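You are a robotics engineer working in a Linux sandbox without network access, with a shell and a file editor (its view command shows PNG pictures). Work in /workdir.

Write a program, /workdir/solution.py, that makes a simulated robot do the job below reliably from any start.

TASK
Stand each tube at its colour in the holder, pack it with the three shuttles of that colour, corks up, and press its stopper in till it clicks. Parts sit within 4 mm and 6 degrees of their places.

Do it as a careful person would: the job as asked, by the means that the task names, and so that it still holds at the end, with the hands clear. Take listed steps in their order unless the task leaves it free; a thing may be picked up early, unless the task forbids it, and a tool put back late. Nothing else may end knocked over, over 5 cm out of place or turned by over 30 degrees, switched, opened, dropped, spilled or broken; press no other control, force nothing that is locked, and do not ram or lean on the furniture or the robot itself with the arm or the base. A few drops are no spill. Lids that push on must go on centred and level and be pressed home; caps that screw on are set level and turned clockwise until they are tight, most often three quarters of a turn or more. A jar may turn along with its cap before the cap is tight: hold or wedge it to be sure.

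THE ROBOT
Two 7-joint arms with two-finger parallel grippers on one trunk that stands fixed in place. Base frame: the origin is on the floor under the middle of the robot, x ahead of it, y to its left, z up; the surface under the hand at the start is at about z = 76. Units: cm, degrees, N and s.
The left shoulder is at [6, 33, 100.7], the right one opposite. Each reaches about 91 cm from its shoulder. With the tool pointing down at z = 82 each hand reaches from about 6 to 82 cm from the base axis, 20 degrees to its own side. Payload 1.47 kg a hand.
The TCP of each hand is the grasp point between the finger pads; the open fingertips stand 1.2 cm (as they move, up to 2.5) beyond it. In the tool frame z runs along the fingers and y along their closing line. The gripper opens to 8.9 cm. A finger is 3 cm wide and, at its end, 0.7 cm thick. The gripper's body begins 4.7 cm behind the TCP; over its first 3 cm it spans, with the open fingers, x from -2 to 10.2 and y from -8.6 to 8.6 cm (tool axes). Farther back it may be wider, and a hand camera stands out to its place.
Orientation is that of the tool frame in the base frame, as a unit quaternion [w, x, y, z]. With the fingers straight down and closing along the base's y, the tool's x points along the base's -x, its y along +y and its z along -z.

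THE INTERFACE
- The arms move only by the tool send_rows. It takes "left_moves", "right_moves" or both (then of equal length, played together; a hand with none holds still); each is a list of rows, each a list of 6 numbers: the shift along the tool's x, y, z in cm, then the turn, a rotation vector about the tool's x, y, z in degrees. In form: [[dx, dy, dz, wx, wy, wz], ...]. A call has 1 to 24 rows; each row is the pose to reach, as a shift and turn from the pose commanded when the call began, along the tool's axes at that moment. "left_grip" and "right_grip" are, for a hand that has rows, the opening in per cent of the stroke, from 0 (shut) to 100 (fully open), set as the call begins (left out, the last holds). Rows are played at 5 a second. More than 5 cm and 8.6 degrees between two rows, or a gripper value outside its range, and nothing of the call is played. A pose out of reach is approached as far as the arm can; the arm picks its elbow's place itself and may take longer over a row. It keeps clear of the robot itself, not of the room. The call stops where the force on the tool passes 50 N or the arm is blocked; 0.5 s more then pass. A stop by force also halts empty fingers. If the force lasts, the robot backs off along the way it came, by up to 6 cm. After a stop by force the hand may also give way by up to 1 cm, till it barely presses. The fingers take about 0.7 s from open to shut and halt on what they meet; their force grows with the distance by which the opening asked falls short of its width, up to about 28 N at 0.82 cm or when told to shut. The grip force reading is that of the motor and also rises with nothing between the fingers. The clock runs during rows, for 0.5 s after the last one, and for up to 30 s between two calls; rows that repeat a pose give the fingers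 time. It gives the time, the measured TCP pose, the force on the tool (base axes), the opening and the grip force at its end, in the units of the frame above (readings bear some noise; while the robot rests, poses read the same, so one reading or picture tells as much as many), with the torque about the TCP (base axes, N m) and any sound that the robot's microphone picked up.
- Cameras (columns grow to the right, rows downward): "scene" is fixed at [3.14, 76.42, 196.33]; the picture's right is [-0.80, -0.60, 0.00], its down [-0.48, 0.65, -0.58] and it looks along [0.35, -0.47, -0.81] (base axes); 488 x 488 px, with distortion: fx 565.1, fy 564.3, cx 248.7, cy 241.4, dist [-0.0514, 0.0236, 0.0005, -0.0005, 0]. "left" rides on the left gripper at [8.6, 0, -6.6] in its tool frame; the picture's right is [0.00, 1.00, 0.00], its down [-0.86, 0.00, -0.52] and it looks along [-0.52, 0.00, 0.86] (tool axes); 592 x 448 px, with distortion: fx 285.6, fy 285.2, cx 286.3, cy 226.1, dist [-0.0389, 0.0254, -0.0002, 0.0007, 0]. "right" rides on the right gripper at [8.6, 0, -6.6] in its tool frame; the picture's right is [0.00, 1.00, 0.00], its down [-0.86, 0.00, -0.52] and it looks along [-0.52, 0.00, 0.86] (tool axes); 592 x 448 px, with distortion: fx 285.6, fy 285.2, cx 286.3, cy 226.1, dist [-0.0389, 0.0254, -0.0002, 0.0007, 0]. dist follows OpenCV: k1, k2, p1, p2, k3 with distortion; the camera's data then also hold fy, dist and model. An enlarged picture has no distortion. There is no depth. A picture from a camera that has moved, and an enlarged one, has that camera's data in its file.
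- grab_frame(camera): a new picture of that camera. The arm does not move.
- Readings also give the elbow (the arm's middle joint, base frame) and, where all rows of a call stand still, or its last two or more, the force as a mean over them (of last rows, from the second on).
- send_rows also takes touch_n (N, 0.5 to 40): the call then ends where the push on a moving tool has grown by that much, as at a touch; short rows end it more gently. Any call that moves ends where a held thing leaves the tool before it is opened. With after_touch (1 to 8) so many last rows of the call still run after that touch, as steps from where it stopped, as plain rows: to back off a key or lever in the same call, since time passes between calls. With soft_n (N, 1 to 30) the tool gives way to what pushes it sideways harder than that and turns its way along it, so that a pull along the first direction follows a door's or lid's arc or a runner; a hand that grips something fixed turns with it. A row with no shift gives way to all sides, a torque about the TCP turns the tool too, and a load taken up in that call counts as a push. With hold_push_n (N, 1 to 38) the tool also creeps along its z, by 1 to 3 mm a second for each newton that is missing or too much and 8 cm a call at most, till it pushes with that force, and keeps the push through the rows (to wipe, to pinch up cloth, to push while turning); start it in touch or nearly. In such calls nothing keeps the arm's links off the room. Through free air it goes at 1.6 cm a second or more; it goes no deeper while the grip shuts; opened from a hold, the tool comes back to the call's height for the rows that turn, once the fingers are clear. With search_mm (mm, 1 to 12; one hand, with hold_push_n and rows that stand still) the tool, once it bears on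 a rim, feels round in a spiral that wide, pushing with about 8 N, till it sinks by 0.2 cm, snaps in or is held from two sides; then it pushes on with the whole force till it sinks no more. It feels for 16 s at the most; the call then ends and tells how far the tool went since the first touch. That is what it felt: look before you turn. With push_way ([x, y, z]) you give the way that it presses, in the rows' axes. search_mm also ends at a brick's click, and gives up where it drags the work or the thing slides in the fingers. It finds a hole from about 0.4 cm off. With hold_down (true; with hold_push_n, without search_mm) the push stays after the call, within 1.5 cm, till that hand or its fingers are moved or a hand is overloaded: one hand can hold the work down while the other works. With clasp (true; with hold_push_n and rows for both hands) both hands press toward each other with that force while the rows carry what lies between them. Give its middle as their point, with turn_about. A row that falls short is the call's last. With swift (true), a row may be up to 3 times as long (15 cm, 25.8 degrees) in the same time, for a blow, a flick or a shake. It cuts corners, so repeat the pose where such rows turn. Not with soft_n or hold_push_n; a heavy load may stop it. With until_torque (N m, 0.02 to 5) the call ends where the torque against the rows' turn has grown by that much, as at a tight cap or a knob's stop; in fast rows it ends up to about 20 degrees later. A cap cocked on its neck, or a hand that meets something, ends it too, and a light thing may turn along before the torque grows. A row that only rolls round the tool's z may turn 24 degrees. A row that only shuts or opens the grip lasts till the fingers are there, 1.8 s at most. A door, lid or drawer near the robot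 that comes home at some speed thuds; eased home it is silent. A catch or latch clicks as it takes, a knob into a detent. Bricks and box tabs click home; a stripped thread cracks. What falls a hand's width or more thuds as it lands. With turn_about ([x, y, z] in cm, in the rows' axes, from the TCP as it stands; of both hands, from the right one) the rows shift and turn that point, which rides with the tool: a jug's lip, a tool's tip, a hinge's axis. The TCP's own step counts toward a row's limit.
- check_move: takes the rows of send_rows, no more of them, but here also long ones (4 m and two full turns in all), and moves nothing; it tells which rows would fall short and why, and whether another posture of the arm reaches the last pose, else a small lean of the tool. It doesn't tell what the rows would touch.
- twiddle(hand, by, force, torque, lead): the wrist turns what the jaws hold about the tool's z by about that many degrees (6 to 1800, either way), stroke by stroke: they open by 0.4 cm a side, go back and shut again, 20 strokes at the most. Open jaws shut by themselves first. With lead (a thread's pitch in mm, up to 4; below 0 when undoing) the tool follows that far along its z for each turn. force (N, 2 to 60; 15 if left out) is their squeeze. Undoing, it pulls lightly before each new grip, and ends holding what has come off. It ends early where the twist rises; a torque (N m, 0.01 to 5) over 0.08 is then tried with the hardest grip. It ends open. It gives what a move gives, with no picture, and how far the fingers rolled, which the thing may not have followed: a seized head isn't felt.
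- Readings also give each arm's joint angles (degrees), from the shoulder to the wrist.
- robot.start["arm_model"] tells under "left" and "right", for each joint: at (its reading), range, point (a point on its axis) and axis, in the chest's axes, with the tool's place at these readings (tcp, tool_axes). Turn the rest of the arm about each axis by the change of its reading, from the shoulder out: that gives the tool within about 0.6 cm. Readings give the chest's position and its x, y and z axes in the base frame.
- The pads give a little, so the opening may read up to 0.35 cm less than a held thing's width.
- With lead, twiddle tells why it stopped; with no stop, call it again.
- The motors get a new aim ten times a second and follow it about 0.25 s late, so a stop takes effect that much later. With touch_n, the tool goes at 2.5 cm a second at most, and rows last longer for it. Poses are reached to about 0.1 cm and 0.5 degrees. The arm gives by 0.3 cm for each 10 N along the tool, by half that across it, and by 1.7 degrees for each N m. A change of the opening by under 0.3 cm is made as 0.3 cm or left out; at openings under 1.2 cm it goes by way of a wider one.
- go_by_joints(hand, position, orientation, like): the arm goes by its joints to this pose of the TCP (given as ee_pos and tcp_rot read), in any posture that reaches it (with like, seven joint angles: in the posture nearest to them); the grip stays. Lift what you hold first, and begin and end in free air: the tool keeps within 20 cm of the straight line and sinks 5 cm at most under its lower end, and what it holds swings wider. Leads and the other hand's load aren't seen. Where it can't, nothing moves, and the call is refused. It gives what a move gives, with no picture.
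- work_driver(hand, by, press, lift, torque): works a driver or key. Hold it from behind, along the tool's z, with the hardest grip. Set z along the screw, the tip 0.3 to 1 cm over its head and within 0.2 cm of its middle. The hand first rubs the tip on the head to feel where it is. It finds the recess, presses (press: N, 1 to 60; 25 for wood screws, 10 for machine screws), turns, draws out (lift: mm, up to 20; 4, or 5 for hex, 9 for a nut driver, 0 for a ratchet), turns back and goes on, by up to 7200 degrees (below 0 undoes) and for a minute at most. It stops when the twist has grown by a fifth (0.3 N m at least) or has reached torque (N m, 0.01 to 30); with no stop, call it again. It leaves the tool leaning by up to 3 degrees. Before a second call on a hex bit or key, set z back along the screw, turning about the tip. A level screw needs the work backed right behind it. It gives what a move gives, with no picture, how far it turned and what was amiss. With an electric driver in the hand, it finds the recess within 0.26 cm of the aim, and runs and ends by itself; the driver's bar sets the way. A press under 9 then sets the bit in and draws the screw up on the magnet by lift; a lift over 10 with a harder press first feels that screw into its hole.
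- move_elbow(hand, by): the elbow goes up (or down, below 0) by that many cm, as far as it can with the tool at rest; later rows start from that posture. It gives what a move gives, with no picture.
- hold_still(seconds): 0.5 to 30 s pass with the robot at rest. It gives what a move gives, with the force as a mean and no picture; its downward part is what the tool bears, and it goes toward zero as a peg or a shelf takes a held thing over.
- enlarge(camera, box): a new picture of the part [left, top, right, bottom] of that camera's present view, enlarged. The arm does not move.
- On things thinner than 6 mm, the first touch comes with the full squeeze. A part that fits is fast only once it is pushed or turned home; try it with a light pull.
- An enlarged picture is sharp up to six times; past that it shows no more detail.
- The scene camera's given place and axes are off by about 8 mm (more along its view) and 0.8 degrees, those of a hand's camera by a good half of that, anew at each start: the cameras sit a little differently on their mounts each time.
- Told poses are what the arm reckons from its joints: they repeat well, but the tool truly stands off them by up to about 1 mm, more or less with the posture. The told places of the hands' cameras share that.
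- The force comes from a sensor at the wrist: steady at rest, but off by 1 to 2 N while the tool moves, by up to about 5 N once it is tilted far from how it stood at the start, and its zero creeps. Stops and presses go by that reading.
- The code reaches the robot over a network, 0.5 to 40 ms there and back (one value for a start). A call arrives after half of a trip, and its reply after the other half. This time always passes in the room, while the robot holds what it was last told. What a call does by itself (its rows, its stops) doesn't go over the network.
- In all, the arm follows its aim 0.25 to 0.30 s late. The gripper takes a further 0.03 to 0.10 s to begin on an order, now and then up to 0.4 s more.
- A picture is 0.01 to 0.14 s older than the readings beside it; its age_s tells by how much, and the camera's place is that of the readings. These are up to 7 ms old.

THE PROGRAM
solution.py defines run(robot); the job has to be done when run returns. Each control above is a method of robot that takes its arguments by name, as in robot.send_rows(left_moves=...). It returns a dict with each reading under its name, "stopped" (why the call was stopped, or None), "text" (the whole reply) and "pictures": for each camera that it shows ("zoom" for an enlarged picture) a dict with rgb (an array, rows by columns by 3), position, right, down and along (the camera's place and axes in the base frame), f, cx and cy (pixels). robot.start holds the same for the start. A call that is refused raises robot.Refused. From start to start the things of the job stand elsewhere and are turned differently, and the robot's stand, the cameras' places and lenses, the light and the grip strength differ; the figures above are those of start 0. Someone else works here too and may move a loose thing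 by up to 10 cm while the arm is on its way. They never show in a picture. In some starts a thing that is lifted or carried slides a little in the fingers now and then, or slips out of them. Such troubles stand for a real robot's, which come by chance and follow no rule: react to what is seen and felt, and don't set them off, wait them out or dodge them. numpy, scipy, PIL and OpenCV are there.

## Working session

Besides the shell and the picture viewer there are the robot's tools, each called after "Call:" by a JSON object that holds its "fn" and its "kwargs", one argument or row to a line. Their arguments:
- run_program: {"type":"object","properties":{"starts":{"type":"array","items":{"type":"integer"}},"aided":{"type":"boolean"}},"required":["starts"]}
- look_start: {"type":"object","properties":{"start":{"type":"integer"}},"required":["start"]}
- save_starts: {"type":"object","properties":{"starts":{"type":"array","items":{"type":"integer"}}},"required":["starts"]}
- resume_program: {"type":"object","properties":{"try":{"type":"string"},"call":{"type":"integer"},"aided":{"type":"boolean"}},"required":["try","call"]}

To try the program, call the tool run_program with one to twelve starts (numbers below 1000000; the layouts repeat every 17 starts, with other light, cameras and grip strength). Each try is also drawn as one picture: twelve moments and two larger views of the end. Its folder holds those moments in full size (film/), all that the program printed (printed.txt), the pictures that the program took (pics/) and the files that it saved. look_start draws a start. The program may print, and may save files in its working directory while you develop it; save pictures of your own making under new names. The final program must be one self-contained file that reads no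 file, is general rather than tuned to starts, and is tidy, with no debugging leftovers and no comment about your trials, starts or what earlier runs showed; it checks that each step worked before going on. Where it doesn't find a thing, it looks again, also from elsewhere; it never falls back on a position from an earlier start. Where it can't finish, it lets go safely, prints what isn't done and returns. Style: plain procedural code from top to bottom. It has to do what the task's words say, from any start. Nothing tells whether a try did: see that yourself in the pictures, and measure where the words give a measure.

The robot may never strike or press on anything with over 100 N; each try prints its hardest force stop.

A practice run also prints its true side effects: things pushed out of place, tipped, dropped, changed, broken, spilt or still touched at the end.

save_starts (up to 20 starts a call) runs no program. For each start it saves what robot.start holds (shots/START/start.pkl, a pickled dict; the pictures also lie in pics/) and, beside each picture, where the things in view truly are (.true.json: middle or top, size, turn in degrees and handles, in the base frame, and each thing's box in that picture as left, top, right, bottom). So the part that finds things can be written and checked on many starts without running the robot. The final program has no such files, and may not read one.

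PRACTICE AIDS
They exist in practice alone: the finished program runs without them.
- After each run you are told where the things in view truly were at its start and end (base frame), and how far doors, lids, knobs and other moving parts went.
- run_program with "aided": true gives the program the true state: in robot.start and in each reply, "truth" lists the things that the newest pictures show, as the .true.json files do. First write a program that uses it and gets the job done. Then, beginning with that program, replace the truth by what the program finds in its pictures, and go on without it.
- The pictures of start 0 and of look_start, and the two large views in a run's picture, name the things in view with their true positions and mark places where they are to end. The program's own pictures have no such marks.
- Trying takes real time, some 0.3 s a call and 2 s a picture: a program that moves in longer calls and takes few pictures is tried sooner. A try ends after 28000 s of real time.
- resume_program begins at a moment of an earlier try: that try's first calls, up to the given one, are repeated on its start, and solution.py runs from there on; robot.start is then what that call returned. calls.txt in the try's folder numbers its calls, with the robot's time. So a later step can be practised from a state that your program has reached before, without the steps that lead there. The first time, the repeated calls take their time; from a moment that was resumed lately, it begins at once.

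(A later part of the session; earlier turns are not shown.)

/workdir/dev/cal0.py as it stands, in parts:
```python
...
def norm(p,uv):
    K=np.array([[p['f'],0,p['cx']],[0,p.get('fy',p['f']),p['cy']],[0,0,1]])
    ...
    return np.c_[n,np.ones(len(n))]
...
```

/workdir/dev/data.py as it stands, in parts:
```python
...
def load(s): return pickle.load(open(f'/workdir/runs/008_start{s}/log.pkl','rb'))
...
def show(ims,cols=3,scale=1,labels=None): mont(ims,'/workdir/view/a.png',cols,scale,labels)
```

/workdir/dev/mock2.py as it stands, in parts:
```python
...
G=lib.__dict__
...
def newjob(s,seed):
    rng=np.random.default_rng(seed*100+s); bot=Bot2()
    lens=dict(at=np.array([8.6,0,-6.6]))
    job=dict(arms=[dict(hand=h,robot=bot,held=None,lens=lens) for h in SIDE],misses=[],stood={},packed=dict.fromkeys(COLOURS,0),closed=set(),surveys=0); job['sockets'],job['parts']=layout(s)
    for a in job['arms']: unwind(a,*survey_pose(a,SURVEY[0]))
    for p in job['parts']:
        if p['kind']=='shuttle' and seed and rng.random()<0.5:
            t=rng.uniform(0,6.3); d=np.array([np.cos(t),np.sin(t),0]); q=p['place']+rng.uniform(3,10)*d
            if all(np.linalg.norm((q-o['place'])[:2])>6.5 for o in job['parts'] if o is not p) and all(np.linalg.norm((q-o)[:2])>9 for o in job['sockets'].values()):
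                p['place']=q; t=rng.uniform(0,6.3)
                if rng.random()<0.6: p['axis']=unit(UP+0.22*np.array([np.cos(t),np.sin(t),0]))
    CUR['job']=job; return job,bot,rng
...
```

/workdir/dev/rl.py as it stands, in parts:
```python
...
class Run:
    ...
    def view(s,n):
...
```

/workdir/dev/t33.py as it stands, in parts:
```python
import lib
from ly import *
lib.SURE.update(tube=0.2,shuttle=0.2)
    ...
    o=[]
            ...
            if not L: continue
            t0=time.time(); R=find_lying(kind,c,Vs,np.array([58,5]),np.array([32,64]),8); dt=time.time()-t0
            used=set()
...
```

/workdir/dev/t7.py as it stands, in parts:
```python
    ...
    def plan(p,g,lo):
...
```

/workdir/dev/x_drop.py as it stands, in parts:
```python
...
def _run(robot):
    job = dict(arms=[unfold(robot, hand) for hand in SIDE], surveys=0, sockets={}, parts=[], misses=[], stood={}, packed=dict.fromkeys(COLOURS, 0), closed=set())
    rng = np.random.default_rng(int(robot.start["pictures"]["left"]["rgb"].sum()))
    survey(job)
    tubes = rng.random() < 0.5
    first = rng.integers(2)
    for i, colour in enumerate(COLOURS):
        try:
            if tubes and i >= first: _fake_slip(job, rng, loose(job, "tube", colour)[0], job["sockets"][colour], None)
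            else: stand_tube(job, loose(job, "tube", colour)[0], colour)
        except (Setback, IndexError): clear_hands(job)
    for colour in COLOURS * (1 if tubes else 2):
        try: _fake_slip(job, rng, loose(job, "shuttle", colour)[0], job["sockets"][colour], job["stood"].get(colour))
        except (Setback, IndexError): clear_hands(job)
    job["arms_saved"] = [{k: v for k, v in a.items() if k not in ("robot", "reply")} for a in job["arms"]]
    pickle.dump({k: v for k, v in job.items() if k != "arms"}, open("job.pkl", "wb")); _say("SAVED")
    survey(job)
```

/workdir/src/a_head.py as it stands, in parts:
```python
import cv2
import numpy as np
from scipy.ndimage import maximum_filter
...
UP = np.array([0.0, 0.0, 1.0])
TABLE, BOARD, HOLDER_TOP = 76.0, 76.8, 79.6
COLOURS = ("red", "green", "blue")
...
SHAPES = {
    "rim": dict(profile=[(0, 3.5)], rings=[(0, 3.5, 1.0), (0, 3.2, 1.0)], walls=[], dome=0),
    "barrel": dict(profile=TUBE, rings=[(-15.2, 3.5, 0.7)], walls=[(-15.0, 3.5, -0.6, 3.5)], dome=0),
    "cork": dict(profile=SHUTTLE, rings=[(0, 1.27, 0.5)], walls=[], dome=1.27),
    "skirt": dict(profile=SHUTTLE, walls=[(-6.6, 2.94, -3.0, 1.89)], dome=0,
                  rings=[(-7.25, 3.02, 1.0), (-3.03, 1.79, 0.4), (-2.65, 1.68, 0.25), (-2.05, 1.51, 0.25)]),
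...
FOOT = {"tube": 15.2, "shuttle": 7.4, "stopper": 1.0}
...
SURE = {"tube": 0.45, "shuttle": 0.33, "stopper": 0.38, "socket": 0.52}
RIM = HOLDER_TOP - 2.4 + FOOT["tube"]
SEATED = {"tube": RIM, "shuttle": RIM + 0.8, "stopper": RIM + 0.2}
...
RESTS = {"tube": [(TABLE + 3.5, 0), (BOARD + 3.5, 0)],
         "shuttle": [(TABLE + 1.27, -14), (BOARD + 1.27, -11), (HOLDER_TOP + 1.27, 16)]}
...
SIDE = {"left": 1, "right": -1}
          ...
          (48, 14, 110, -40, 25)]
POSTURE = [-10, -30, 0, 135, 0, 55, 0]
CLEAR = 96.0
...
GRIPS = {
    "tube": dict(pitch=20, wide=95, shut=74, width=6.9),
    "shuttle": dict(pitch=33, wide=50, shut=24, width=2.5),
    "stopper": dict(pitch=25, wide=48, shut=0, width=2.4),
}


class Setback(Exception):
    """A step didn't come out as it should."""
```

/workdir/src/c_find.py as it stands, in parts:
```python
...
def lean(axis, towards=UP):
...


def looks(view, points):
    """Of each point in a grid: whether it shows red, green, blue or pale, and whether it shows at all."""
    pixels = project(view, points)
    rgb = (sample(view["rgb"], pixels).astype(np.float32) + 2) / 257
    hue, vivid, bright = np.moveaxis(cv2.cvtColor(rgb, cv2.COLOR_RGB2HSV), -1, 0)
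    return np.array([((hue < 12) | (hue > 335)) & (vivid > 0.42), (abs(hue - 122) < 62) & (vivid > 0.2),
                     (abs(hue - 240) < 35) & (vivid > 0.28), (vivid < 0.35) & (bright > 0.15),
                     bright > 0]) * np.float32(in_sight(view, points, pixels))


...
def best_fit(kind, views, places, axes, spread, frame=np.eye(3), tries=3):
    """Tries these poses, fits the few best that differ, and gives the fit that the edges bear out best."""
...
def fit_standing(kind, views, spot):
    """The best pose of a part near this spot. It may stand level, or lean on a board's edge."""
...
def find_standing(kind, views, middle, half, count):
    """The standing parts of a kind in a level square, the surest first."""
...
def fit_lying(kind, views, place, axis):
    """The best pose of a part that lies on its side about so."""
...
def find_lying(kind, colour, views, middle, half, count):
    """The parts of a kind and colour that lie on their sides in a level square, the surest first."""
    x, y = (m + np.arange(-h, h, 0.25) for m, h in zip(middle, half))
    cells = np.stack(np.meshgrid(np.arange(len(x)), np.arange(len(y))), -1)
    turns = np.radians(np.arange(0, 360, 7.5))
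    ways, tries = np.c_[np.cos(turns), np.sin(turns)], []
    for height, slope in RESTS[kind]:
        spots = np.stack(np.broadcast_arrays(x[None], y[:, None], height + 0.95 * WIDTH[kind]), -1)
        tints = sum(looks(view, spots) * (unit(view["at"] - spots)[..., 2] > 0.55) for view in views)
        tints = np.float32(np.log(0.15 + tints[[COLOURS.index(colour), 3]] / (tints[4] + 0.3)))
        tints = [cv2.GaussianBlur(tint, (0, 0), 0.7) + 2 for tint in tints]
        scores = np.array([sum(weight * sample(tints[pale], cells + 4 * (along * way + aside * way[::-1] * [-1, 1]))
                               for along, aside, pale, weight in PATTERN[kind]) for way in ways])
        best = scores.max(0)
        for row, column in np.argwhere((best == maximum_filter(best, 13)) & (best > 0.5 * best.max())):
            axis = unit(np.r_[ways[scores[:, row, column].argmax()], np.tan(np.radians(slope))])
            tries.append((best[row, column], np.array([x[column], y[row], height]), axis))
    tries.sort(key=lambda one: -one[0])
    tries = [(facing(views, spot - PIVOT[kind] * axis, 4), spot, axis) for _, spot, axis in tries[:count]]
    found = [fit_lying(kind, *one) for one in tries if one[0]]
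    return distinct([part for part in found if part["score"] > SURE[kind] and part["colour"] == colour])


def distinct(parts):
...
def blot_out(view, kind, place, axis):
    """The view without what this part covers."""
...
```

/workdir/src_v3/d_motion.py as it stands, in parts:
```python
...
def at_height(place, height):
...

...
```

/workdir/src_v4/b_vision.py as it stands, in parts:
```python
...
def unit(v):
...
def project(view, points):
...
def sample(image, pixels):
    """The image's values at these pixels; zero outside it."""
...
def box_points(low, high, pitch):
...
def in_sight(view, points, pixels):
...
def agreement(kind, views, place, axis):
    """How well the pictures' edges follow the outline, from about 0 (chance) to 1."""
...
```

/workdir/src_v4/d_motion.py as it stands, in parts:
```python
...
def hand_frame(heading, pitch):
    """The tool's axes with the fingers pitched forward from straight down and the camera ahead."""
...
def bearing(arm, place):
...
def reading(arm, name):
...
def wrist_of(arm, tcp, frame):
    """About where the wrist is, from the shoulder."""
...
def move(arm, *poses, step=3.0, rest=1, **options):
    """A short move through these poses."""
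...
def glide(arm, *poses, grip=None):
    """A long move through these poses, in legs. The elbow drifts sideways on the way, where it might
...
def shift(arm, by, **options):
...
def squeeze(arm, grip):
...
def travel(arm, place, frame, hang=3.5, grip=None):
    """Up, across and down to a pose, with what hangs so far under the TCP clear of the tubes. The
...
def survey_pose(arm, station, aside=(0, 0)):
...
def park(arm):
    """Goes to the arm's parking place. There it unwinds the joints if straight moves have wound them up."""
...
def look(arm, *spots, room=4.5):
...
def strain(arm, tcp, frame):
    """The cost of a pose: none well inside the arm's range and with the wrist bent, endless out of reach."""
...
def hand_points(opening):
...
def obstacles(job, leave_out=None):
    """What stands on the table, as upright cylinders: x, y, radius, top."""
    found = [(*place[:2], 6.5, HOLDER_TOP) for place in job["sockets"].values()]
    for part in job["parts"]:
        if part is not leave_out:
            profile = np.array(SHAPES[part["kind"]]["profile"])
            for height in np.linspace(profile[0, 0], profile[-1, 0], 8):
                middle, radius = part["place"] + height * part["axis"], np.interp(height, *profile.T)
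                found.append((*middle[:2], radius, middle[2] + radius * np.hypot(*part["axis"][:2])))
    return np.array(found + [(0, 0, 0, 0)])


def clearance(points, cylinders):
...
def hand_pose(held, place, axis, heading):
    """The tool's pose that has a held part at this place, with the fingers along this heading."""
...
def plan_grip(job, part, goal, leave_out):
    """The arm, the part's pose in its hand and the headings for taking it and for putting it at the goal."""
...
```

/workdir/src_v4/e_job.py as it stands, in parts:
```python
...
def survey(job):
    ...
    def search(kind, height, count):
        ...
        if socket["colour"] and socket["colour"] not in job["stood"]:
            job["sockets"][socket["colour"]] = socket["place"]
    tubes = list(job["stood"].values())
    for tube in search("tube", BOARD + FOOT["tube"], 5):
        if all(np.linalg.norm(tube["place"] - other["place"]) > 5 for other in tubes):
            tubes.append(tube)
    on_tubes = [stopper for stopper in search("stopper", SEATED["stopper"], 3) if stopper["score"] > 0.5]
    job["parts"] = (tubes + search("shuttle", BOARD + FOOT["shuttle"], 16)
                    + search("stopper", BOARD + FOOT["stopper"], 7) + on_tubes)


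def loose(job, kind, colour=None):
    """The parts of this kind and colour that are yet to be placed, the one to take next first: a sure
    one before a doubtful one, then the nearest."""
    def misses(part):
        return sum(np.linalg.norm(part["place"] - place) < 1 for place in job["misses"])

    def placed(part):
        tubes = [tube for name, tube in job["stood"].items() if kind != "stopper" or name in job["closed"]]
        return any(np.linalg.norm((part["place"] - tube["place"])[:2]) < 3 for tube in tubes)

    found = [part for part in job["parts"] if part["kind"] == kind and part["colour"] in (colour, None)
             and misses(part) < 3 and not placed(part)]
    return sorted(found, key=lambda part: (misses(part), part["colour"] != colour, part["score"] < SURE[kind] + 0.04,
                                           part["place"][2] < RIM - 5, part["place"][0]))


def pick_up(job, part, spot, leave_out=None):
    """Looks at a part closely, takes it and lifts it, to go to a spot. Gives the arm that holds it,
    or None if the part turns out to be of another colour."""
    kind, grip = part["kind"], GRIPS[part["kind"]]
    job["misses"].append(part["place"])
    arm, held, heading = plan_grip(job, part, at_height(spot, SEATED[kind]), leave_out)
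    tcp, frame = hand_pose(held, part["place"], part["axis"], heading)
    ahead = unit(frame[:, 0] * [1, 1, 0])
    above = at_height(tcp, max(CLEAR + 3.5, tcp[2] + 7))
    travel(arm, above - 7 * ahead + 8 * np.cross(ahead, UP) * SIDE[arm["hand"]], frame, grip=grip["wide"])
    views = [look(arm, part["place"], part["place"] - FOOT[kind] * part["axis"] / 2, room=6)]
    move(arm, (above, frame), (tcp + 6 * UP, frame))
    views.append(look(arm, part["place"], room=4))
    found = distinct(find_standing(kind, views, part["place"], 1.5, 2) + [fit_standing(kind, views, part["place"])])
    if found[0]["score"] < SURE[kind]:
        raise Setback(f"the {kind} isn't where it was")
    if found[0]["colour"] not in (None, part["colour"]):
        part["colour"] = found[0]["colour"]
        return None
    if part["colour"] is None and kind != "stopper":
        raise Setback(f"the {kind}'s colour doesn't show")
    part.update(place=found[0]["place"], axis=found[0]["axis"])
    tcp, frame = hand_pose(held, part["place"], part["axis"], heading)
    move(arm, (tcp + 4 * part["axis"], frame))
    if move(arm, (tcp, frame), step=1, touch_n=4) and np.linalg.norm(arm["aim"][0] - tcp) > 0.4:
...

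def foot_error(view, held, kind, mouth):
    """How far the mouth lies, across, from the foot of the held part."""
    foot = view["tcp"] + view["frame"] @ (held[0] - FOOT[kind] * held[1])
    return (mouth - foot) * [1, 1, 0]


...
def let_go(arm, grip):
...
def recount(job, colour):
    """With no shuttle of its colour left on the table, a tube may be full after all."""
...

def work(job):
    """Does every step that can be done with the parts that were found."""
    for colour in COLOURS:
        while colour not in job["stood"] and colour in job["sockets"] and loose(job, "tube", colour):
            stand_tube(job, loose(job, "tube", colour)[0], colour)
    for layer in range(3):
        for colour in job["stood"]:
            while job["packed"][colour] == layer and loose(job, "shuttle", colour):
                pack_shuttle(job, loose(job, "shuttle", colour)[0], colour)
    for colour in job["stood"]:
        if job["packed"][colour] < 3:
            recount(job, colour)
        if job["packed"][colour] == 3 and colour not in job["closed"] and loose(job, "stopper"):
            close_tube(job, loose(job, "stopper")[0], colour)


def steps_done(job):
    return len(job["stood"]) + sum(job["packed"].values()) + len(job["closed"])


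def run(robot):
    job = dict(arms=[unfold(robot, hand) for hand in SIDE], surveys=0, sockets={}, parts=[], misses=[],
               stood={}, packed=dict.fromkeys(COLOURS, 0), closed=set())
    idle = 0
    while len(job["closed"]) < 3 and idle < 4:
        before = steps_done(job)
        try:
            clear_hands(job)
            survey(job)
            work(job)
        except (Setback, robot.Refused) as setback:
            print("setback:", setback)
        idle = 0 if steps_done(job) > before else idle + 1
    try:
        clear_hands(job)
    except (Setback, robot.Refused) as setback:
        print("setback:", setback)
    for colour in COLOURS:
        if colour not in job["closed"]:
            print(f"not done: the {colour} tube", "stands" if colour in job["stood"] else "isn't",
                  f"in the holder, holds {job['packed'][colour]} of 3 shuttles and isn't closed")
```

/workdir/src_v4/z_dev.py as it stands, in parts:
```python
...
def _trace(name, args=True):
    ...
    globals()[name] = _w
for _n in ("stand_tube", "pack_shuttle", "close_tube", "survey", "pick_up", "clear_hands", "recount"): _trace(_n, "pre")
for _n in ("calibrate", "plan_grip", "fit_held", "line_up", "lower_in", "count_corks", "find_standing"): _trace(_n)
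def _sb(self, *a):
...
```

View /workdir/view/a.png

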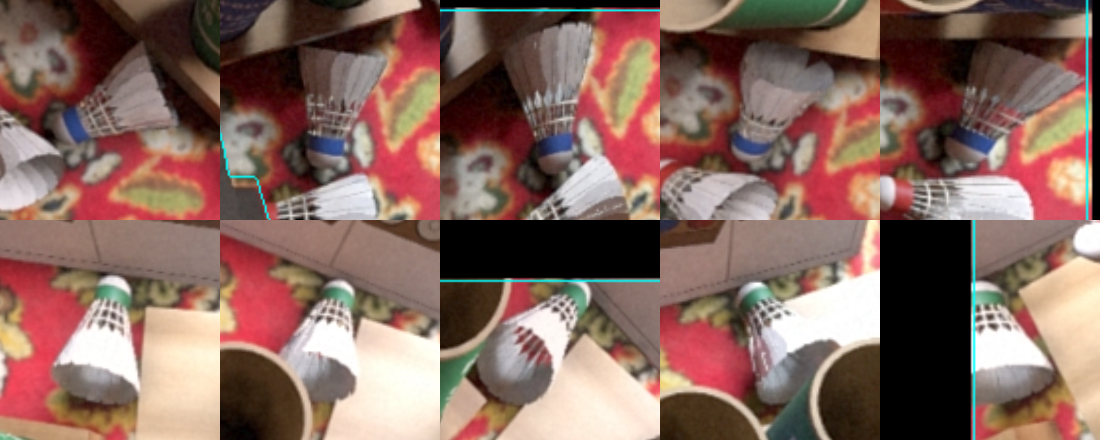

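```bash
cd /workdir && python3 - <<'E'
def sub(f,a,b):
    s=open('src/'+f).read(); assert s.count(a)==1,(f,a,s.count(a)); open('src/'+f,'w').write(s.replace(a,b))
sub('c_find.py','''        best = scores.max(0)
        for row, column in np.argwhere((best == maximum_filter(best, 13)) & (best > 0.5 * best.max())):
            axis = unit(np.r_[ways[scores[:, row, column].argmax()], np.tan(np.radians(slope))])
            tries.append((best[row, column], np.array([x[column], y[row], height]), axis))
''','''        peaks = (scores == maximum_filter(scores, 15, mode="wrap")) & (scores > 0.5 * scores.max())
        for way, row, column in np.argwhere(peaks):
            axis = unit(np.r_[ways[way], np.tan(np.radians(slope))])
            tries.append((scores[way, row, column], np.array([x[column], y[row], height]), axis))
''')
E
cd dev; sed -i 's/np.array(\[58,5\]),np.array(\[32,64\]),8/np.array([58,10]),np.array([34,75]),14/' t33.py; export OMP_NUM_THREADS=1; python3 t33.py 0 > /tmp/a0 & python3 t33.py 1 > /tmp/a1; wait; cat /tmp/a0 /tmp/a1
```

```text
150 bt:e0.56 dt3 s0.67 | rs:e0.19 dt-2 s0.48 | gs:e0.15 dt3 s0.56 | bs:e0.06 dt-1 s0.55 15.8s
152 rs:e0.26 dt-4 s0.52 | gs:e0.16 dt-2 s0.52 | gs:e0.43 dt-2 s0.32 | F0.25 | F0.21 | bs:e0.05 dt-2 s0.47 20.4s
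154 rs:e0.21 dt-1 s0.41 | rs:e0.28 dt-4 s0.29 | gs:e0.35 dt-1 s0.53 | gs:e0.20 dt-2 s0.45 | bs:e0.14 dt-2 s0.47 20.0s
156 rt:e0.40 dt-3 s0.63 | gt:e0.59 dt2 s0.67 | F0.41 | bt:e0.33 dt0 s0.62 | rs:e0.25 dt-2 s0.53 | gs:e0.22 dt-1 s0.53 | F0.21 | bs:e0.48 dt1 s0.45 18.4s
140 gt:e0.35 dt-1 s0.62 26.5s
151 rt:e0.07 dt1 s0.60 | gt:e0.09 dt-0 s0.60 | F0.28 | bt:e0.14 dt-0 s0.65 | gs:e0.17 dt-0 s0.48 | F0.20 | bs:e0.22 dt1 s0.44 21.2s
153 gt:e0.26 dt-0 s0.60 | bt:e0.26 dt2 s0.68 | rs:e0.26 dt2 s0.60 | gs:e0.18 dt-2 s0.60 | F0.25 | bs:e0.17 dt-3 s0.55 20.0s
155 rs:e0.34 dt-1 s0.53 | rs:e0.24 dt-2 s0.55 | F0.22 | gs:X[77.3, -15.4, 77.9]104 | bs:e0.30 dt0 s0.49 | bs:e0.15 dt-2 s0.50 | F0.21 19.6s
157 rs:e0.29 dt-1 s0.52 | rs:e0.17 dt0 s0.33 | gs:e0.17 dt-3 s0.56 | bs:e0.29 dt-0 s0.49 19.0s
127 bs:e0.11 dt0 s0.62 | F0.22 | F0.21 18.6s
```

```bash
cd /workdir/dev && python3 - <<'E'
import json,glob,numpy as np
names=set()
for s in range(17):
    T=[]
    for f in sorted(glob.glob(f'/workdir/shots/{s}/pics/*.true.json'))[::-1]:
        d=json.load(open(f)); T+=d if isinstance(d,list) else d.get('things',d.get('truth'))
    g=lambda n:[t for t in T if n in t['name']][0]
    names|={t['name'] for t in T}
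    L=g('leaf'); print(s,g('holder')['centre'][:2],L['centre'],L['size'],L['yaw'],L['tilt'],'board',g('tube board')['centre'][:2],g('tube board')['size'][:2],g('shuttle board')['centre'][:2],g('shuttle board')['size'][:2])
print(names); print([ (t['name'],t['centre'],t['size']) for t in T if not any(k in t['name'] for k in ('tube','shuttle'))])
E
```

```text
Traceback (most recent call last):
  File "<stdin>", line 9, in <module>
  File "<stdin>", line 7, in <lambda>
IndexError: list index out of range
```

```bash
cd /workdir/dev && python3 - <<'E'
import json,glob,numpy as np,pickle
names={}
for s in range(17):
    T=[]
    for f in sorted(glob.glob(f'/workdir/shots/{s}/pics/*.true.json'))[::-1]:
        d=json.load(open(f)); T+=d if isinstance(d,list) else d.get('things',d.get('truth'))
    for t in T: names[t['name']]=t
    g=lambda n:([t for t in T if n in t['name']]+[dict(centre=[0,0,0],size=[0,0,0],yaw=0,tilt=0)])[0]
    L=g('leaf'); print(s,g('holder')['centre'][:2],L['centre'],L['size'],L['yaw'],L['tilt'],'board',g('tube board')['centre'][:2],g('shuttle board')['centre'][:2])
for n,t in names.items():
    if 'band' not in n and 'short' not in n: print(n,t['centre'],t['size'])
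E
```

```text
0 [54.4, 13.9] [0, 0, 0] [0, 0, 0] 0 0 board [0, 0] [0, 0]
1 [59.1, 1.7] [0, 0, 0] [0, 0, 0] 0 0 board [0, 0] [0, 0]
2 [65.9, -0.8] [0, 0, 0] [0, 0, 0] 0 0 board [0, 0] [0, 0]
3 [65.2, 3.8] [0, 0, 0] [0, 0, 0] 0 0 board [0, 0] [0, 0]
4 [52.8, 1.4] [0, 0, 0] [0, 0, 0] 0 0 board [0, 0] [0, 0]
5 [53.1, 3.0] [0, 0, 0] [0, 0, 0] 0 0 board [0, 0] [0, 0]
6 [54.9, -1.5] [0, 0, 0] [0, 0, 0] 0 0 board [0, 0] [0, 0]
7 [57.8, -5.7] [0, 0, 0] [0, 0, 0] 0 0 board [0, 0] [0, 0]
8 [57.1, 11.3] [0, 0, 0] [0, 0, 0] 0 0 board [0, 0] [0, 0]
9 [63.3, 15.2] [0, 0, 0] [0, 0, 0] 0 0 board [0, 0] [0, 0]
10 [65.6, 0.3] [0, 0, 0] [0, 0, 0] 0 0 board [0, 0] [0, 0]
11 [58.5, 5.2] [0, 0, 0] [0, 0, 0] 0 0 board [0, 0] [0, 0]
12 [60.7, 9.5] [0, 0, 0] [0, 0, 0] 0 0 board [0, 0] [0, 0]
13 [58.4, 12.9] [0, 0, 0] [0, 0, 0] 0 0 board [0, 0] [0, 0]
14 [56.5, 9.8] [0, 0, 0] [0, 0, 0] 0 0 board [0, 0] [0, 0]
15 [65.5, 1.1] [0, 0, 0] [0, 0, 0] 0 0 board [0, 0] [0, 0]
16 [62.3, 2.6] [0, 0, 0] [0, 0, 0] 0 0 board [0, 0] [0, 0]
tube holder [62.3, 2.6, 77.8] [28.5, 10.0, 3.6]
white tube stopper [57.7, 20.3, 78.0] [7.0, 7.0, 2.5]
```

```bash
cd /workdir/dev && grep -l leaflet -r ../runs/*/log.pkl ../shots/*/pics/*.json ../start0 2>/dev/null | head -3; python3 - <<'E'
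from rl import *
seen={}
for d in sorted(glob.glob('/workdir/runs/01[378]*')):
    s=int(d.split('start')[1])%17
    if s in seen: continue
    r=Run(os.path.basename(d)); N={}
    for l in r.log:
        for t in (l.get('now') or {}).get('truth',[]): N.setdefault(t['name'],t)
    seen[s]=1; L=N.get('leaflet') or {}
    print(s,N['tube holder']['centre'][:2],L.get('centre'),L.get('size'),L.get('yaw'),[N[k]['centre'][:2] for k in N if 'board' in k],[k for k in N if 'tube' not in k and 'shuttle' not in k])
print([N[k]['size'] for k in N if 'board' in k])
E
```

```text
../runs/013_start103/log.pkl
../runs/013_start107/log.pkl
../runs/015_start119/log.pkl
15 [65.5, 1.1] None None None [] []
16 [62.3, 2.6] None None None [] []
0 [54.4, 13.9] None None None [] []
1 [59.1, 1.7] None None None [[59.1, 37.7], [64.2, -24.6]] ['stringing awl', 'string hook']
2 [65.9, -0.8] None None None [] []
3 [65.2, 3.8] None None None [] []
4 [52.8, 1.4] None None None [] []
5 [53.1, 3.0] None None None [[54.5, 31.5], [58.1, -28.6]] []
6 [54.9, -1.5] None None None [] []
7 [57.8, -5.7] None None None [] []
8 [57.1, 11.3] None None None [] []
9 [63.3, 15.2] None None None [] []
12 [60.7, 9.5] None None None [] []
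13 [58.4, 13.0] None None None [] []
14 [56.5, 9.8] None None None [] []
[]
```

```bash
cd /workdir/dev && python3 - <<'E'
from rl import *
import re
for f in sorted(glob.glob('/workdir/runs/*/log.pkl')):
    b=open(f,'rb').read()
    if b'leaflet' not in b: continue
    d=pickle.loads(b); log=d['log'] if isinstance(d,dict) else d; N={}
    for l in log:
        for t in (l.get('now') or {}).get('truth',[]): N.setdefault(t['name'],t)
    L=N.get('leaflet') or [v for k,v in N.items() if 'leaflet' in k][0]
    print(f.split('/')[-2],N['tube holder']['centre'][:2],L.get('centre'),L.get('size'),L.get('yaw'),L['tilt'])
ims=[]
for name in ('018_start155','018_start157','018_start153'):
    r=Run(name); Vs=[r.view(n) for n,l in r.shots.items() if 'survey' in l['stack']][:10]
    x,y=np.arange(105,20,-0.2),np.arange(85,-65,-0.2); P=np.stack(np.broadcast_arrays(x[:,None],y[None],76.),-1)
    best=np.zeros(P.shape[:2]); im=np.zeros(P.shape,np.uint8)
    for v in Vs:
        px=project(v,P); w=unit(v['at']-P)[...,2]*in_sight(v,P,px); m=w>best; best[m]=w[m]; im[m]=sample(v['rgb'],px)[m]
    for k in range(30,101,10): cv2.putText(im,str(k),(0,int((105-k)*5)),0,0.4,(255,255,0),1)
    for k in range(-60,81,20): cv2.putText(im,str(k),(int((85-k)*5),420),0,0.4,(255,255,0),1)
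    ims.append(im)
show(ims[:2],2,1)
E
```

```text
013_start103 [59.1, 1.7] [88.5, -6.7, 89.3] [42.0, 19.3, 26.5] -88.0 0
013_start107 [53.1, 3.0] [83.9, -13.7, 89.3] [42.0, 19.3, 26.5] -95.0 0
015_start119 [54.4, 13.9] [84.3, -1.8, 89.3] [42.0, 19.3, 26.5] -94.0 0
015_start120 [59.1, 1.7] [88.5, -6.8, 89.3] [42.0, 19.3, 26.5] -88.0 0
015_start122 [65.2, 3.8] [94.2, -9.0, 89.3] [42.0, 19.3, 26.5] -93.0 0
015_start124 [53.1, 3.0] [83.9, -13.7, 89.3] [42.0, 19.3, 26.5] -95.0 0
015_start125 [54.9, -1.5] [84.0, -13.6, 89.3] [42.0, 19.3, 26.5] -88.0 0
015_start129 [65.6, 0.3] [93.5, -3.3, 89.3] [42.0, 19.3, 26.5] -91.0 0
```

View /workdir/view/a.png

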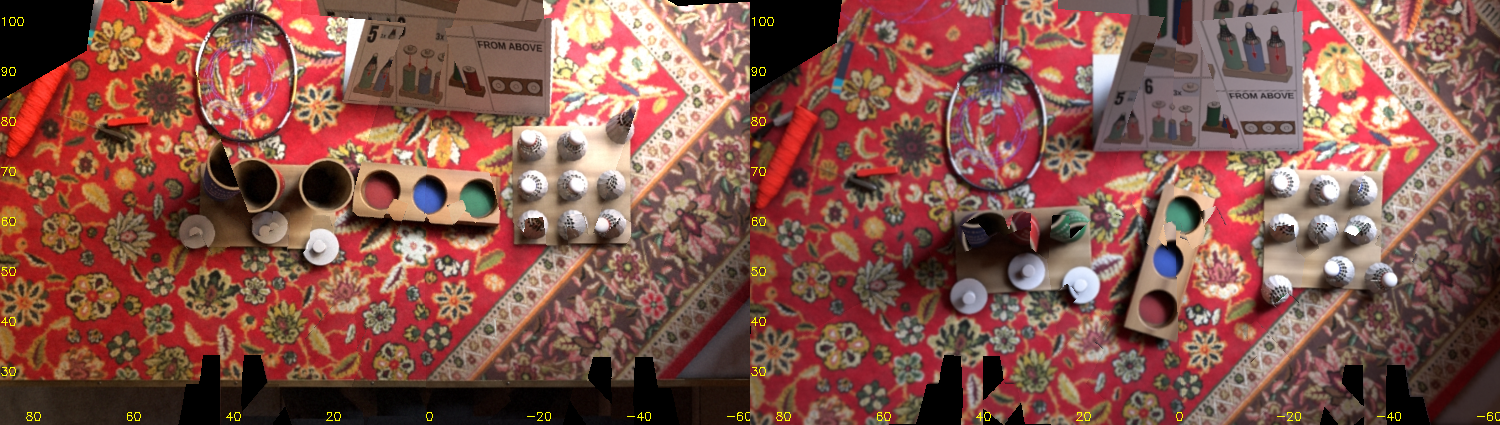

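```bash
cd /workdir && python3 - <<'E'
def sub(f,a,b):
    s=open('src/'+f).read(); assert s.count(a)==1,(f,a,s.count(a)); open('src/'+f,'w').write(s.replace(a,b))
sub('a_head.py','import cv2\n','from itertools import product\n\nimport cv2\n')
sub('a_head.py','''    "stopper": dict(pitch=25, wide=48, shut=0, width=2.4),
}
''','''    "stopper": dict(pitch=25, wide=48, shut=0, width=2.4),
}
# Grips on a part that lies: the hand's pitch if the part were upright, and its origin's x and z in the tool frame.
LIFTS = {"tube": [(65, 2.1, -0.5), (50, 1.8, -1.0), (80, 2.3, 0.1), (88, 7.0, 0.3), (110, 11.3, 4.6)],
         "shuttle": [(89, -0.15, 1.9), (104, -0.3, 1.5), (125, -0.55, 1.8)]}
''')
sub('c_find.py','''def looks(view, points):''','''def lies(part):
    return lean(part["axis"]) > 45


def looks(view, points):''')
sub('d_motion.py','''    found = [(*place[:2], 6.5, HOLDER_TOP) for place in job["sockets"].values()]
''','''    found = [(*place[:2], 5.3, HOLDER_TOP) for ends in product(job["sockets"].values(), repeat=2)
             for place in np.linspace(*ends, 3)]
''')
s=open('src/d_motion.py').read()
s+='''

def plan_put(job, arm, part, held):
    """The cost of putting down a part that was taken lying, the hand's pose for it, and the part's pose
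    then. It is stood up if the grip allows, else laid so that the usual grip will."""
    kind, cylinders, best = part["kind"], obstacles(job, part), (np.inf, None, None)
    hand, flat = hand_points(GRIPS[kind]["wide"] * 0.089), 90 - RESTS[kind][0][1]
    for spot, tilt, swing in product(job["spare"], (0, 14, flat), (35, -35, 60, -60, 90, -90)):
        azimuth = bearing(arm, spot) + swing
        heading = azimuth - 180 * np.sign(swing) * (tilt == flat and held[1][0] < 0)
        axis = -hand_frame(azimuth, -tilt)[:, 2]
        sinks = min(height * axis[2] - radius * np.hypot(*axis[:2]) for height, radius in SHAPES[kind]["profile"])
        place = at_height(spot + FOOT[kind] / 2 * axis, spot[2] - sinks)
        tcp, frame = hand_pose(held, place, axis, heading)
        poses = [(tcp, frame)] + [hand_pose(lift_offset(*LIFTS[kind][0]), place, axis, azimuth)] * (tilt == flat)
        cost = tilt / 14 + sum(strain(arm, *pose) + strain(arm, at_height(pose[0], CLEAR + 12), pose[1])
                               for pose in poses)
        if cost < best[0] and abs(heading) < 165 and clearance(spot[None], cylinders) > (FOOT[kind] if tilt == flat else 5):
            cost += sum(cramp(job, at + hand @ axes.T, cylinders, spot) for at, axes in poses)
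            cost += 2 * max(BOARD + 3 - (tcp + hand @ frame.T)[:, 2].min(), 0) ** 2 * (tilt < flat)
            if cost < best[0]:
                upright = place + FOOT[kind] * (UP - axis) * [1, 1, 0], UP
                best = cost, (tcp, frame), (place, axis) if tilt == flat else upright
    return best


def lift_offset(pitch, x, z):
    return np.array([x, 0, z]), hand_frame(0, pitch).T @ UP


def cramp(job, points, cylinders, edge):
    """The cost of too little room round these points. The instruction card leans back behind the holder,
    no nearer than this edge."""
    room = clearance(points, cylinders)
    card = max(np.mean([place[0] for place in job["sockets"].values()]) + 17, edge[0])
    beyond = (points[:, 0] - card - 0.58 * (points[:, 2] - TABLE)).max()
    return 3 * max(1.2 - room, 0) ** 2 + 3 * max(beyond, 0) if room > 0.1 else np.inf


def plan_lift(job, part):
    """For a part that lies: the arm, the part's pose in its hand, the heading for taking it, the hand's
    pose for putting it down and the part's pose then."""
    kind, place, axis, plans = part["kind"], part["place"], part["axis"], [(np.inf,)]
    hand, cylinders = hand_points(GRIPS[kind]["wide"] * 0.089), obstacles(job, part)
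    edge = max((place + height * axis + [0.58 * radius, 0, 0] for height, radius in SHAPES[kind]["profile"]),
               key=lambda point: point[0])
    for arm, (pitch, x, z), flip in product(job["arms"], LIFTS[kind], (1, -1)):
        held, takings = lift_offset(flip * pitch, flip * x, z), [(np.inf, None)]
        ahead = np.degrees(np.arctan2(flip * axis[1], flip * axis[0]))
        for roll in (0, 14, -14, 28, -28):
            tcp, frame = hand_pose(held, place, axis, ahead + roll)
            points = tcp + hand @ frame.T
            if abs(ahead) < 165 and abs(ahead - bearing(arm, place)) < 150 and points[:, 2].min() > TABLE + 0.1:
                cost = max(strain(arm, spot, frame) for spot in (tcp, at_height(tcp, CLEAR + 3.5)))
                cost += abs(roll) / 20 + max(-SIDE[arm["hand"]] * place[1], 0) / 6 + cramp(job, points, cylinders, edge)
                takings.append((cost, ahead + roll))
        cost, heading = min(takings, key=lambda taking: taking[0])
        if cost < min(plan[0] for plan in plans):
            more, putting, rest = plan_put(job, arm, part, held)
            plans.append((cost + more, arm, held, heading, putting, rest))
    cost, *plan = min(plans, key=lambda plan: plan[0])
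    if np.isinf(cost):
        raise Setback(f"no hand can take the fallen {kind}")
    return plan
'''
open('src/d_motion.py','w').write(s)
s=open('src/e_job.py').read()
a=s.index('def loose('); b=s.index('def foot_error(')
s=s[:a]+'''def loose(job, kind, colour=None):
    """The parts of this kind and colour that are yet to be placed, the one to take next first: a sure
    one before a doubtful one, then the nearest."""
    def misses(part):
        return sum(np.linalg.norm(part["place"] - place) < 1 for place in job["misses"])

    def placed(part):
        tubes = [tube for name, tube in job["stood"].items() if kind != "stopper" or name in job["closed"]]
        return any(np.linalg.norm((part["place"] - tube["place"])[:2]) < 3 for tube in tubes)

    found = [part for part in job["parts"] if part["kind"] == kind and part["colour"] in (colour, None)
             and misses(part) < 3 and not placed(part)]
    return sorted(found, key=lambda part: (misses(part), part["colour"] != colour, part["score"] < SURE[kind] + 0.04,
                                           lies(part), part["place"][2] < RIM - 5, part["place"][0]))


def look_closely(arm, part, tcp, frame):
    """Two views of a part: from aside, and from 6 cm over this pose."""
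    ahead, above = unit(frame[:, 0] * [1, 1, 0]), at_height(tcp, max(CLEAR + 3.5, tcp[2] + 7))
    ends = part["place"], part["place"] - FOOT[part["kind"]] * part["axis"] * (1 if lies(part) else 0.5)
    travel(arm, above - 7 * ahead + 8 * np.cross(ahead, UP) * SIDE[arm["hand"]], frame, grip=GRIPS[part["kind"]]["wide"])
    first = look(arm, *ends, room=6)
    move(arm, (above, frame), (tcp + 6 * UP, frame))
    return [first, look(arm, *ends[:1 + lies(part)], room=4)]


def take(job, arm, part, held, heading):
    """From above a part: brings the fingers round it, grips it and lifts it off."""
    kind, grip = part["kind"], GRIPS[part["kind"]]
    tcp, frame = hand_pose(held, part["place"], part["axis"], heading)
    move(arm, (tcp + (7 * UP if lies(part) else 4 * part["axis"]), frame))
    if move(arm, (tcp, frame), step=1, touch_n=4):
        if np.linalg.norm(arm["aim"][0] - tcp) > 0.4:
            raise Setback(f"the fingers met something beside the {kind}")
        shift(arm, 0.25 * UP)
    view = look(arm, part["place"], part["place"] - FOOT[kind] * part["axis"], room=3.6)
    places = part["place"] + box_points((-0.4, -0.4, 0), (0.4, 0.4, 0), 0.1)
    seen = best_fit(kind, [view], places, part["axis"], (0.2, 0.2, 0.1, 1, 1, 1))
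    if agreement(kind, [view], *seen) < 0.25:
        raise Setback(f"the {kind} isn't between the fingers")
    squeeze(arm, grip["shut"])
    if abs(reading(arm, "opening") - grip["width"]) > 0.25:
        raise Setback(f"the fingers didn't close on the {kind}")
    arm["held"] = dict(part=part, pose=held, heading=heading)
    job["parts"] = [other for other in job["parts"] if other is not part]
    shift(arm, 3 * UP, step=1.5, rest=0)


def pick_up(job, part, spot, leave_out=None):
    """Looks at a standing part closely, takes it and lifts it, to go to a spot. Gives the arm that holds
    it, or None if the part turns out to be of another colour."""
    kind = part["kind"]
    job["misses"].append(part["place"])
    arm, held, heading = plan_grip(job, part, at_height(spot, SEATED[kind]), leave_out)
    views = look_closely(arm, part, *hand_pose(held, part["place"], part["axis"], heading))
    found = distinct(find_standing(kind, views, part["place"], 1.5, 2) + [fit_standing(kind, views, part["place"])])[0]
    if found["score"] < SURE[kind]:
        raise Setback(f"the {kind} isn't where it was")
    if found["colour"] not in (None, part["colour"]):
        part["colour"] = found["colour"]
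        return None
    if part["colour"] is None and kind != "stopper":
        raise Setback(f"the {kind}'s colour doesn't show")
    part.update(place=found["place"], axis=found["axis"])
    take(job, arm, part, held, heading)
    job["misses"].pop()
    if lean(part["axis"]) < 3 and kind != "stopper":
        job["spare"].append(part["place"] - FOOT[kind] * UP)
    return arm


def lift_fallen(job, part):
    """Takes a part that lies on its side to a spare place. The hand turns on its way through a middle pose."""
    kind = part["kind"]
    job["misses"].append(part["place"])
    arm = plan_lift(job, part)[0]
    middle = at_height(part["place"] - FOOT[kind] / 2 * part["axis"], CLEAR - 2)
    views = look_closely(arm, part, middle, hand_frame(bearing(arm, middle), 30 if middle[0] > 45 else 5))
    found = fit_lying(kind, views, part["place"], part["axis"])
    if found["score"] < SURE[kind]:
        raise Setback(f"the fallen {kind} isn't where it was")
    part.update(place=at_height(found["place"], max(found["place"][2], RESTS[kind][0][0])), axis=found["axis"])
    looked, (arm, held, heading, (tcp, frame), (place, axis)) = arm, plan_lift(job, part)
    if looked is not arm:
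        park(looked)
    between = survey_pose(arm, MIDWAY)
    start, axes = hand_pose(held, part["place"], part["axis"], heading)
    glide(arm, between, (at_height(start, CLEAR + 3.5), axes), grip=GRIPS[kind]["wide"])
    take(job, arm, part, held, heading)
    glide(arm, (at_height(start, CLEAR + 3.5), axes), between, (at_height(tcp, CLEAR + 12), frame), (tcp + 2 * UP, frame))
    shift(arm, -2.3 * UP, step=0.4, touch_n=2.5)
    let_go(arm, GRIPS[kind]["wide"])
    job["parts"].append(dict(part, place=place, axis=axis))
    glide(arm, (at_height(tcp, CLEAR + 8), frame), between)
    park(arm)


'''+s[b:]
a=s.index('def work('); b=s.index('def steps_done(')
s=s[:a]+'''def lacking(job, kind, colour):
    """How many parts of this kind a colour can take now."""
    if kind == "tube":
        return int(colour in job["sockets"] and colour not in job["stood"])
    if kind == "shuttle":
        return (3 - job["packed"][colour]) * (colour in job["stood"])
    return int(job["packed"][colour] == 3 and colour not in job["closed"])


def work(job):
    """Does every step that can be done with the parts that were found. Fallen ones come last of their kind."""
    for kind, step in (("tube", stand_tube), ("shuttle", pack_shuttle), ("stopper", close_tube)):
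        for colour in COLOURS:
            if kind == "stopper" and lacking(job, "shuttle", colour):
                recount(job, colour)
        while True:
            choices = [(part, colour) for colour in COLOURS if lacking(job, kind, colour)
                       for part in loose(job, kind, colour)[:1]]
            if not choices:
                break
            part, colour = min(choices, key=lambda choice: (lies(choice[0]), job["packed"][choice[1]]))
            if lies(part):
                lift_fallen(job, part)
            else:
                step(job, part, colour)


'''+s[b:]
open('src/e_job.py','w').write(s)
sub('e_job.py','''                    + search("stopper", BOARD + FOOT["stopper"], 7) + on_tubes)
''','''                    + search("stopper", BOARD + FOOT["stopper"], 7) + on_tubes)
    for tube in tubes:
        views = [blot_out(view, "tube", tube["place"], UP) for view in views]
    for kind, colour in product(LIFTS, COLOURS):
        sure = [part for part in loose(job, kind, colour) if part["colour"] and part["score"] > SURE[kind] + 0.08]
        if len(sure) < lacking(job, kind, colour):
            job["parts"] += find_lying(kind, colour, views, np.array([58, 10]), np.array([34, 75]), 14)
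    job["parts"] = [part for kind in FOOT for part in distinct([p for p in job["parts"] if p["kind"] == kind])]
''')
sub('e_job.py','''parts=[], misses=[],
''','''parts=[], misses=[], spare=[],
''')
sub('a_head.py','''POSTURE =''','''MIDWAY = (48, 15, 110, 0, 20)
POSTURE =''')
sub('z_dev.py','''"clear_hands", "recount")''','''"clear_hands", "recount", "lift_fallen")''')
sub('z_dev.py','''"count_corks", "find_standing"): _trace(_n)''','''"count_corks", "find_standing", "plan_lift"): _trace(_n)''')
E
cd dev && sed -i 's/misses=\[\],stood/misses=[],spare=[],stood/' mock2.py && sed -i 's/misses=\[\], stood/misses=[], spare=[], stood/' x_drop.py && cat > mock3.py <<'E'
# fallen parts: random lying poses, kinematics only
from mock2 import *
import traceback
G['fit_lying']=lambda kind,views,place,axis: dict(place=place,axis=axis,score=1)
def lying(job,rng,kind,part):
    others=dict(job,parts=[p for p in job['parts'] if p is not part]); cyl=obstacles(others); hx=np.mean([p[0] for p in job['sockets'].values()])
    while True:
        t=rng.uniform(0,6.3); sl=np.radians(RESTS[kind][0][1]); a=np.array([np.cos(t)*np.cos(sl),np.sin(t)*np.cos(sl),np.sin(sl)])
        p=np.array([rng.uniform(36,hx+14),rng.uniform(-35,8) if kind=='shuttle' else rng.uniform(0,50),RESTS[kind][0][0]])
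        prof=np.array(SHAPES[kind]['profile']); ok=True
        for h in np.linspace(prof[0,0],prof[-1,0],10):
            q=p+h*a; r=np.interp(h,*prof.T)
            ok&=clearance(at_height(q,70)[None],cyl)>r and 33<q[0]<hx+18
        if ok: part.update(place=p,axis=a); return
kind=sys.argv[1]; stats=[]
for seed in eval(sys.argv[2]):
  for s in range(17):
    job,bot,rng=newjob(s,0); rng=np.random.default_rng(seed*100+s); notes=[]
    P=[p for p in job['parts'] if p['kind']==kind]; part=P[rng.integers(len(P))]
    for p in list(job['parts']):
        if p['kind']=='tube' or (kind=='shuttle' and p['kind']=='shuttle'):
            job['spare'].append(p['place']-FOOT[p['kind']]*UP)
            if p is part: continue
            if p['kind']=='tube': p['place']=at_height(job['sockets'][p['colour']],RIM); job['stood'][p['colour']]=p
            else: job['parts']=[q for q in job['parts'] if q is not p]
    lying(job,rng,kind,part); p0=dict(part); n=0; t0=time.time(); pl=[]
    try:
        while lies(part) and n<3:
            q=plan_lift(job,part); pl.append((q[0]['hand'][0],round(np.degrees(np.arctan2(q[1][1][0],-q[1][1][2]))),round(lean(q[3][1][:,2],-UP))))
            lift_fallen(job,part); part=job['parts'][-1]; n+=1
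    except Setback as e: notes.append((str(e),[(f.name,f.lineno) for f in traceback.extract_tb(e.__traceback__)][1:3]))
    T=np.array(bot.tr) if bot.tr else np.zeros((1,10))
    stats.append((n,not notes))
    if notes or len(sys.argv)>3 or T[:,7].max()>50 or abs(T[:,[0,2,4,6]]).max()>165 or T[:,8].min()<105: print(s,p0['place'].round(),round(np.degrees(np.arctan2(p0['axis'][1],p0['axis'][0]))),pl,'j6 %.0f lim %.0f ey %.0f ez %.0f unw %d %.0fs'%(T[:,5].min(),abs(T[:,[0,2,4,6]]).max(),T[:,7].max(),T[:,8].min(),bot.unw,time.time()-t0),notes,flush=True)
from collections import Counter
print(Counter(stats))
E
export OMP_NUM_THREADS=1; python3 mock3.py shuttle "[1]" v > /tmp/a0 2>&1 & python3 mock3.py tube "[1]" v > /tmp/a1 2>&1; wait; cat /tmp/a0 /tmp/a1
```

```text
0 [ 45. -33.  77.] -145 [('r', 104, 90)] j6 -84 lim 175 ey 58 ez 111 unw 3 3s []
1 [ 65. -10.  77.] 130 [('r', -104, 0), ('r', 89, 75)] j6 -3 lim 159 ey 54 ez 118 unw 2 3s []
2 [ 72. -22.  77.] -148 [('r', -89, 15), ('r', 89, 75)] j6 26 lim 157 ey 42 ez 119 unw 2 3s []
3 [44.  2. 77.] 81 [('l', 89, 75)] j6 28 lim 149 ey 40 ez 121 unw 2 3s []
4 [ 43. -30.  77.] -110 [('r', 104, 90)] j6 28 lim 167 ey 41 ez 124 unw 2 3s []
5 [ 55. -23.  77.] -165 [('r', -104, 0), ('r', 89, 75)] j6 26 lim 148 ey 42 ez 117 unw 2 5s []
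6 [ 40. -15.  77.] 15 [('r', 89, 75)] j6 34 lim 138 ey 43 ez 114 unw 2 2s []
7 [ 39. -17.  77.] 177 [('r', -104, 0), ('r', 89, 75)] j6 26 lim 139 ey 41 ez 116 unw 2 4s []
8 [ 40. -20.  77.] -132 [('l', 104, 90)] j6 52 lim 148 ey 41 ez 116 unw 2 3s []
9 [ 67. -21.  77.] -56 [('r', 104, 90)] j6 3 lim 162 ey 39 ez 119 unw 2 2s []
10 [ 67. -13.  77.] -175 [('r', -89, 15), ('r', 89, 75)] j6 26 lim 160 ey 44 ez 121 unw 2 3s []
11 [54. -7. 77.] 61 [('r', -104, 0), ('r', 89, 75)] j6 26 lim 154 ey 42 ez 114 unw 2 8s []
12 [ 67. -34.  77.] -55 [('r', 104, 90)] j6 3 lim 166 ey 41 ez 120 unw 2 2s []
13 [41. -9. 77.] 54 [('r', 89, 75)] j6 12 lim 156 ey 42 ez 117 unw 2 3s []
14 [51. -5. 77.] 51 [('r', 125, 21), ('r', 89, 75)] j6 3 lim 159 ey 49 ez 124 unw 2 6s []
15 [41. -8. 77.] 0 [('r', 104, 90)] j6 31 lim 158 ey 44 ez 115 unw 2 2s []
16 [ 60. -22.  77.] -177 [('r', -89, 15), ('r', 89, 75)] j6 18 lim 156 ey 41 ez 123 unw 2 4s []
Counter({(1, True): 9, (2, True): 8})
0 [55. 27. 80.] -150 [('l', 65, 65)] j6 13 lim 143 ey 39 ez 125 unw 2 1s []
1 [65. 30. 80.] 130 [('l', 80, 80)] j6 29 lim 153 ey 41 ez 122 unw 2 1s []
2 [51. 39. 80.] 39 [('l', 88, 88)] j6 32 lim 146 ey 38 ez 116 unw 2 1s []
3 [44. 43. 80.] 81 [('l', 88, 88)] j6 31 lim 156 ey 40 ez 120 unw 2 1s []
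4 [59. 37. 80.] 135 [('l', 88, 88)] j6 27 lim 144 ey 42 ez 113 unw 2 1s []
5 [55. 14. 80.] -165 [('l', 80, 80)] j6 27 lim 156 ey 42 ez 125 unw 2 1s []
6 [38. 49. 80.] -130 [('l', -80, 80)] j6 18 lim 70 ey 36 ez 118 unw 2 1s []
7 [57. 50. 80.] 122 [('l', 88, 88)] j6 -75 lim 175 ey 51 ez 110 unw 2 2s [('the arm fell short of its aim', [('lift_fallen', 137), ('glide', 78)])]
8 [40. 18. 80.] -132 [('l', 88, 88)] j6 31 lim 163 ey 42 ez 121 unw 2 1s []
9 [68. 44. 80.] -123 [('l', 65, 65)] j6 27 lim 137 ey 39 ez 121 unw 2 1s []
10 [67. 25. 80.] -175 [('l', -65, 65)] j6 11 lim 74 ey 41 ez 114 unw 2 1s []
11 [40. 40. 80.] -83 [('l', 65, 65)] j6 34 lim 143 ey 41 ez 126 unw 2 1s []
12 [74. 25. 80.] -73 [('l', 88, 88)] j6 30 lim 161 ey 41 ez 120 unw 2 1s []
13 [46. 36. 80.] 54 [('l', 88, 88)] j6 32 lim 149 ey 41 ez 118 unw 2 1s []
14 [59. 33. 80.] 178 [('l', -80, 80)] j6 28 lim 64 ey 39 ez 116 unw 2 1s []
15 [45. 22. 80.] 148 [('l', -65, 65)] j6 21 lim 80 ey 40 ez 116 unw 2 1s []
16 [75. 48. 80.] -43 [('l', 80, 80)] j6 30 lim 149 ey 39 ez 117 unw 2 1s []
Counter({(1, True): 16, (0, False): 1})
```

```bash
cd /workdir/dev && python3 - <<'E'
from mock2 import *
def est(arm,tcp,frame):
    along,out=frame[:,2],wrist_of(arm,tcp,frame); far=np.linalg.norm(out)
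    slope=np.arcsin(out[2]/far)-np.arccos((346+far**2)/(70.2*far))-0.22
    ahead=unit(out*[1,1,0]); fore=np.cos(slope)*ahead+np.sin(slope)*UP
    a=along@np.array([np.cross(UP,ahead),np.sin(slope)*ahead-np.cos(slope)*UP]).T
    return np.round([np.degrees(np.arctan2(*a)),lean(along,fore),np.degrees(np.arctan2(fore@frame[:,1],fore@frame[:,0])),far])
for spot in ([60,-20,84.],[52,-28,84.],[70,-14,84.]):
  for pitch,sw in [(75,35),(75,60),(75,90),(75,-35),(75,-60),(75,-90),(60,60),(-15,0),(-15,60),(-15,120),(-15,-120),(-50,60),(-50,150)]:
    job,bot,rng=newjob(0,0); arm=job['arms'][1]; p=np.array(spot); F=hand_frame(bearing(arm,p)+sw,pitch)
    try: glide(arm,survey_pose(arm,MIDWAY),(at_height(p,108),F),(p,F)); note=''
    except Setback: note='short'
    T=np.array(bot.tr); print(spot[:2],pitch,sw,np.round(bot.q['right']).astype(int),est(arm,p,F),'max',abs(T[:,[4,6]]).max(0).round(),'j6',T[:,5].min().round(),note)
E
```

```text
Traceback (most recent call last):
  File "<stdin>", line 11, in <module>
  File "d_motion.py", line 78, in glide
  File "d_motion.py", line 56, in play
  File "/workdir/dev/mock2.py", line 18, in send_rows
    s.text='snap' if sys._getframe(4).f_code.co_name=='close_tube' else ''
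                     ~~~~~~~~~~~~~^^^
ValueError: call stack is not deep enough
```

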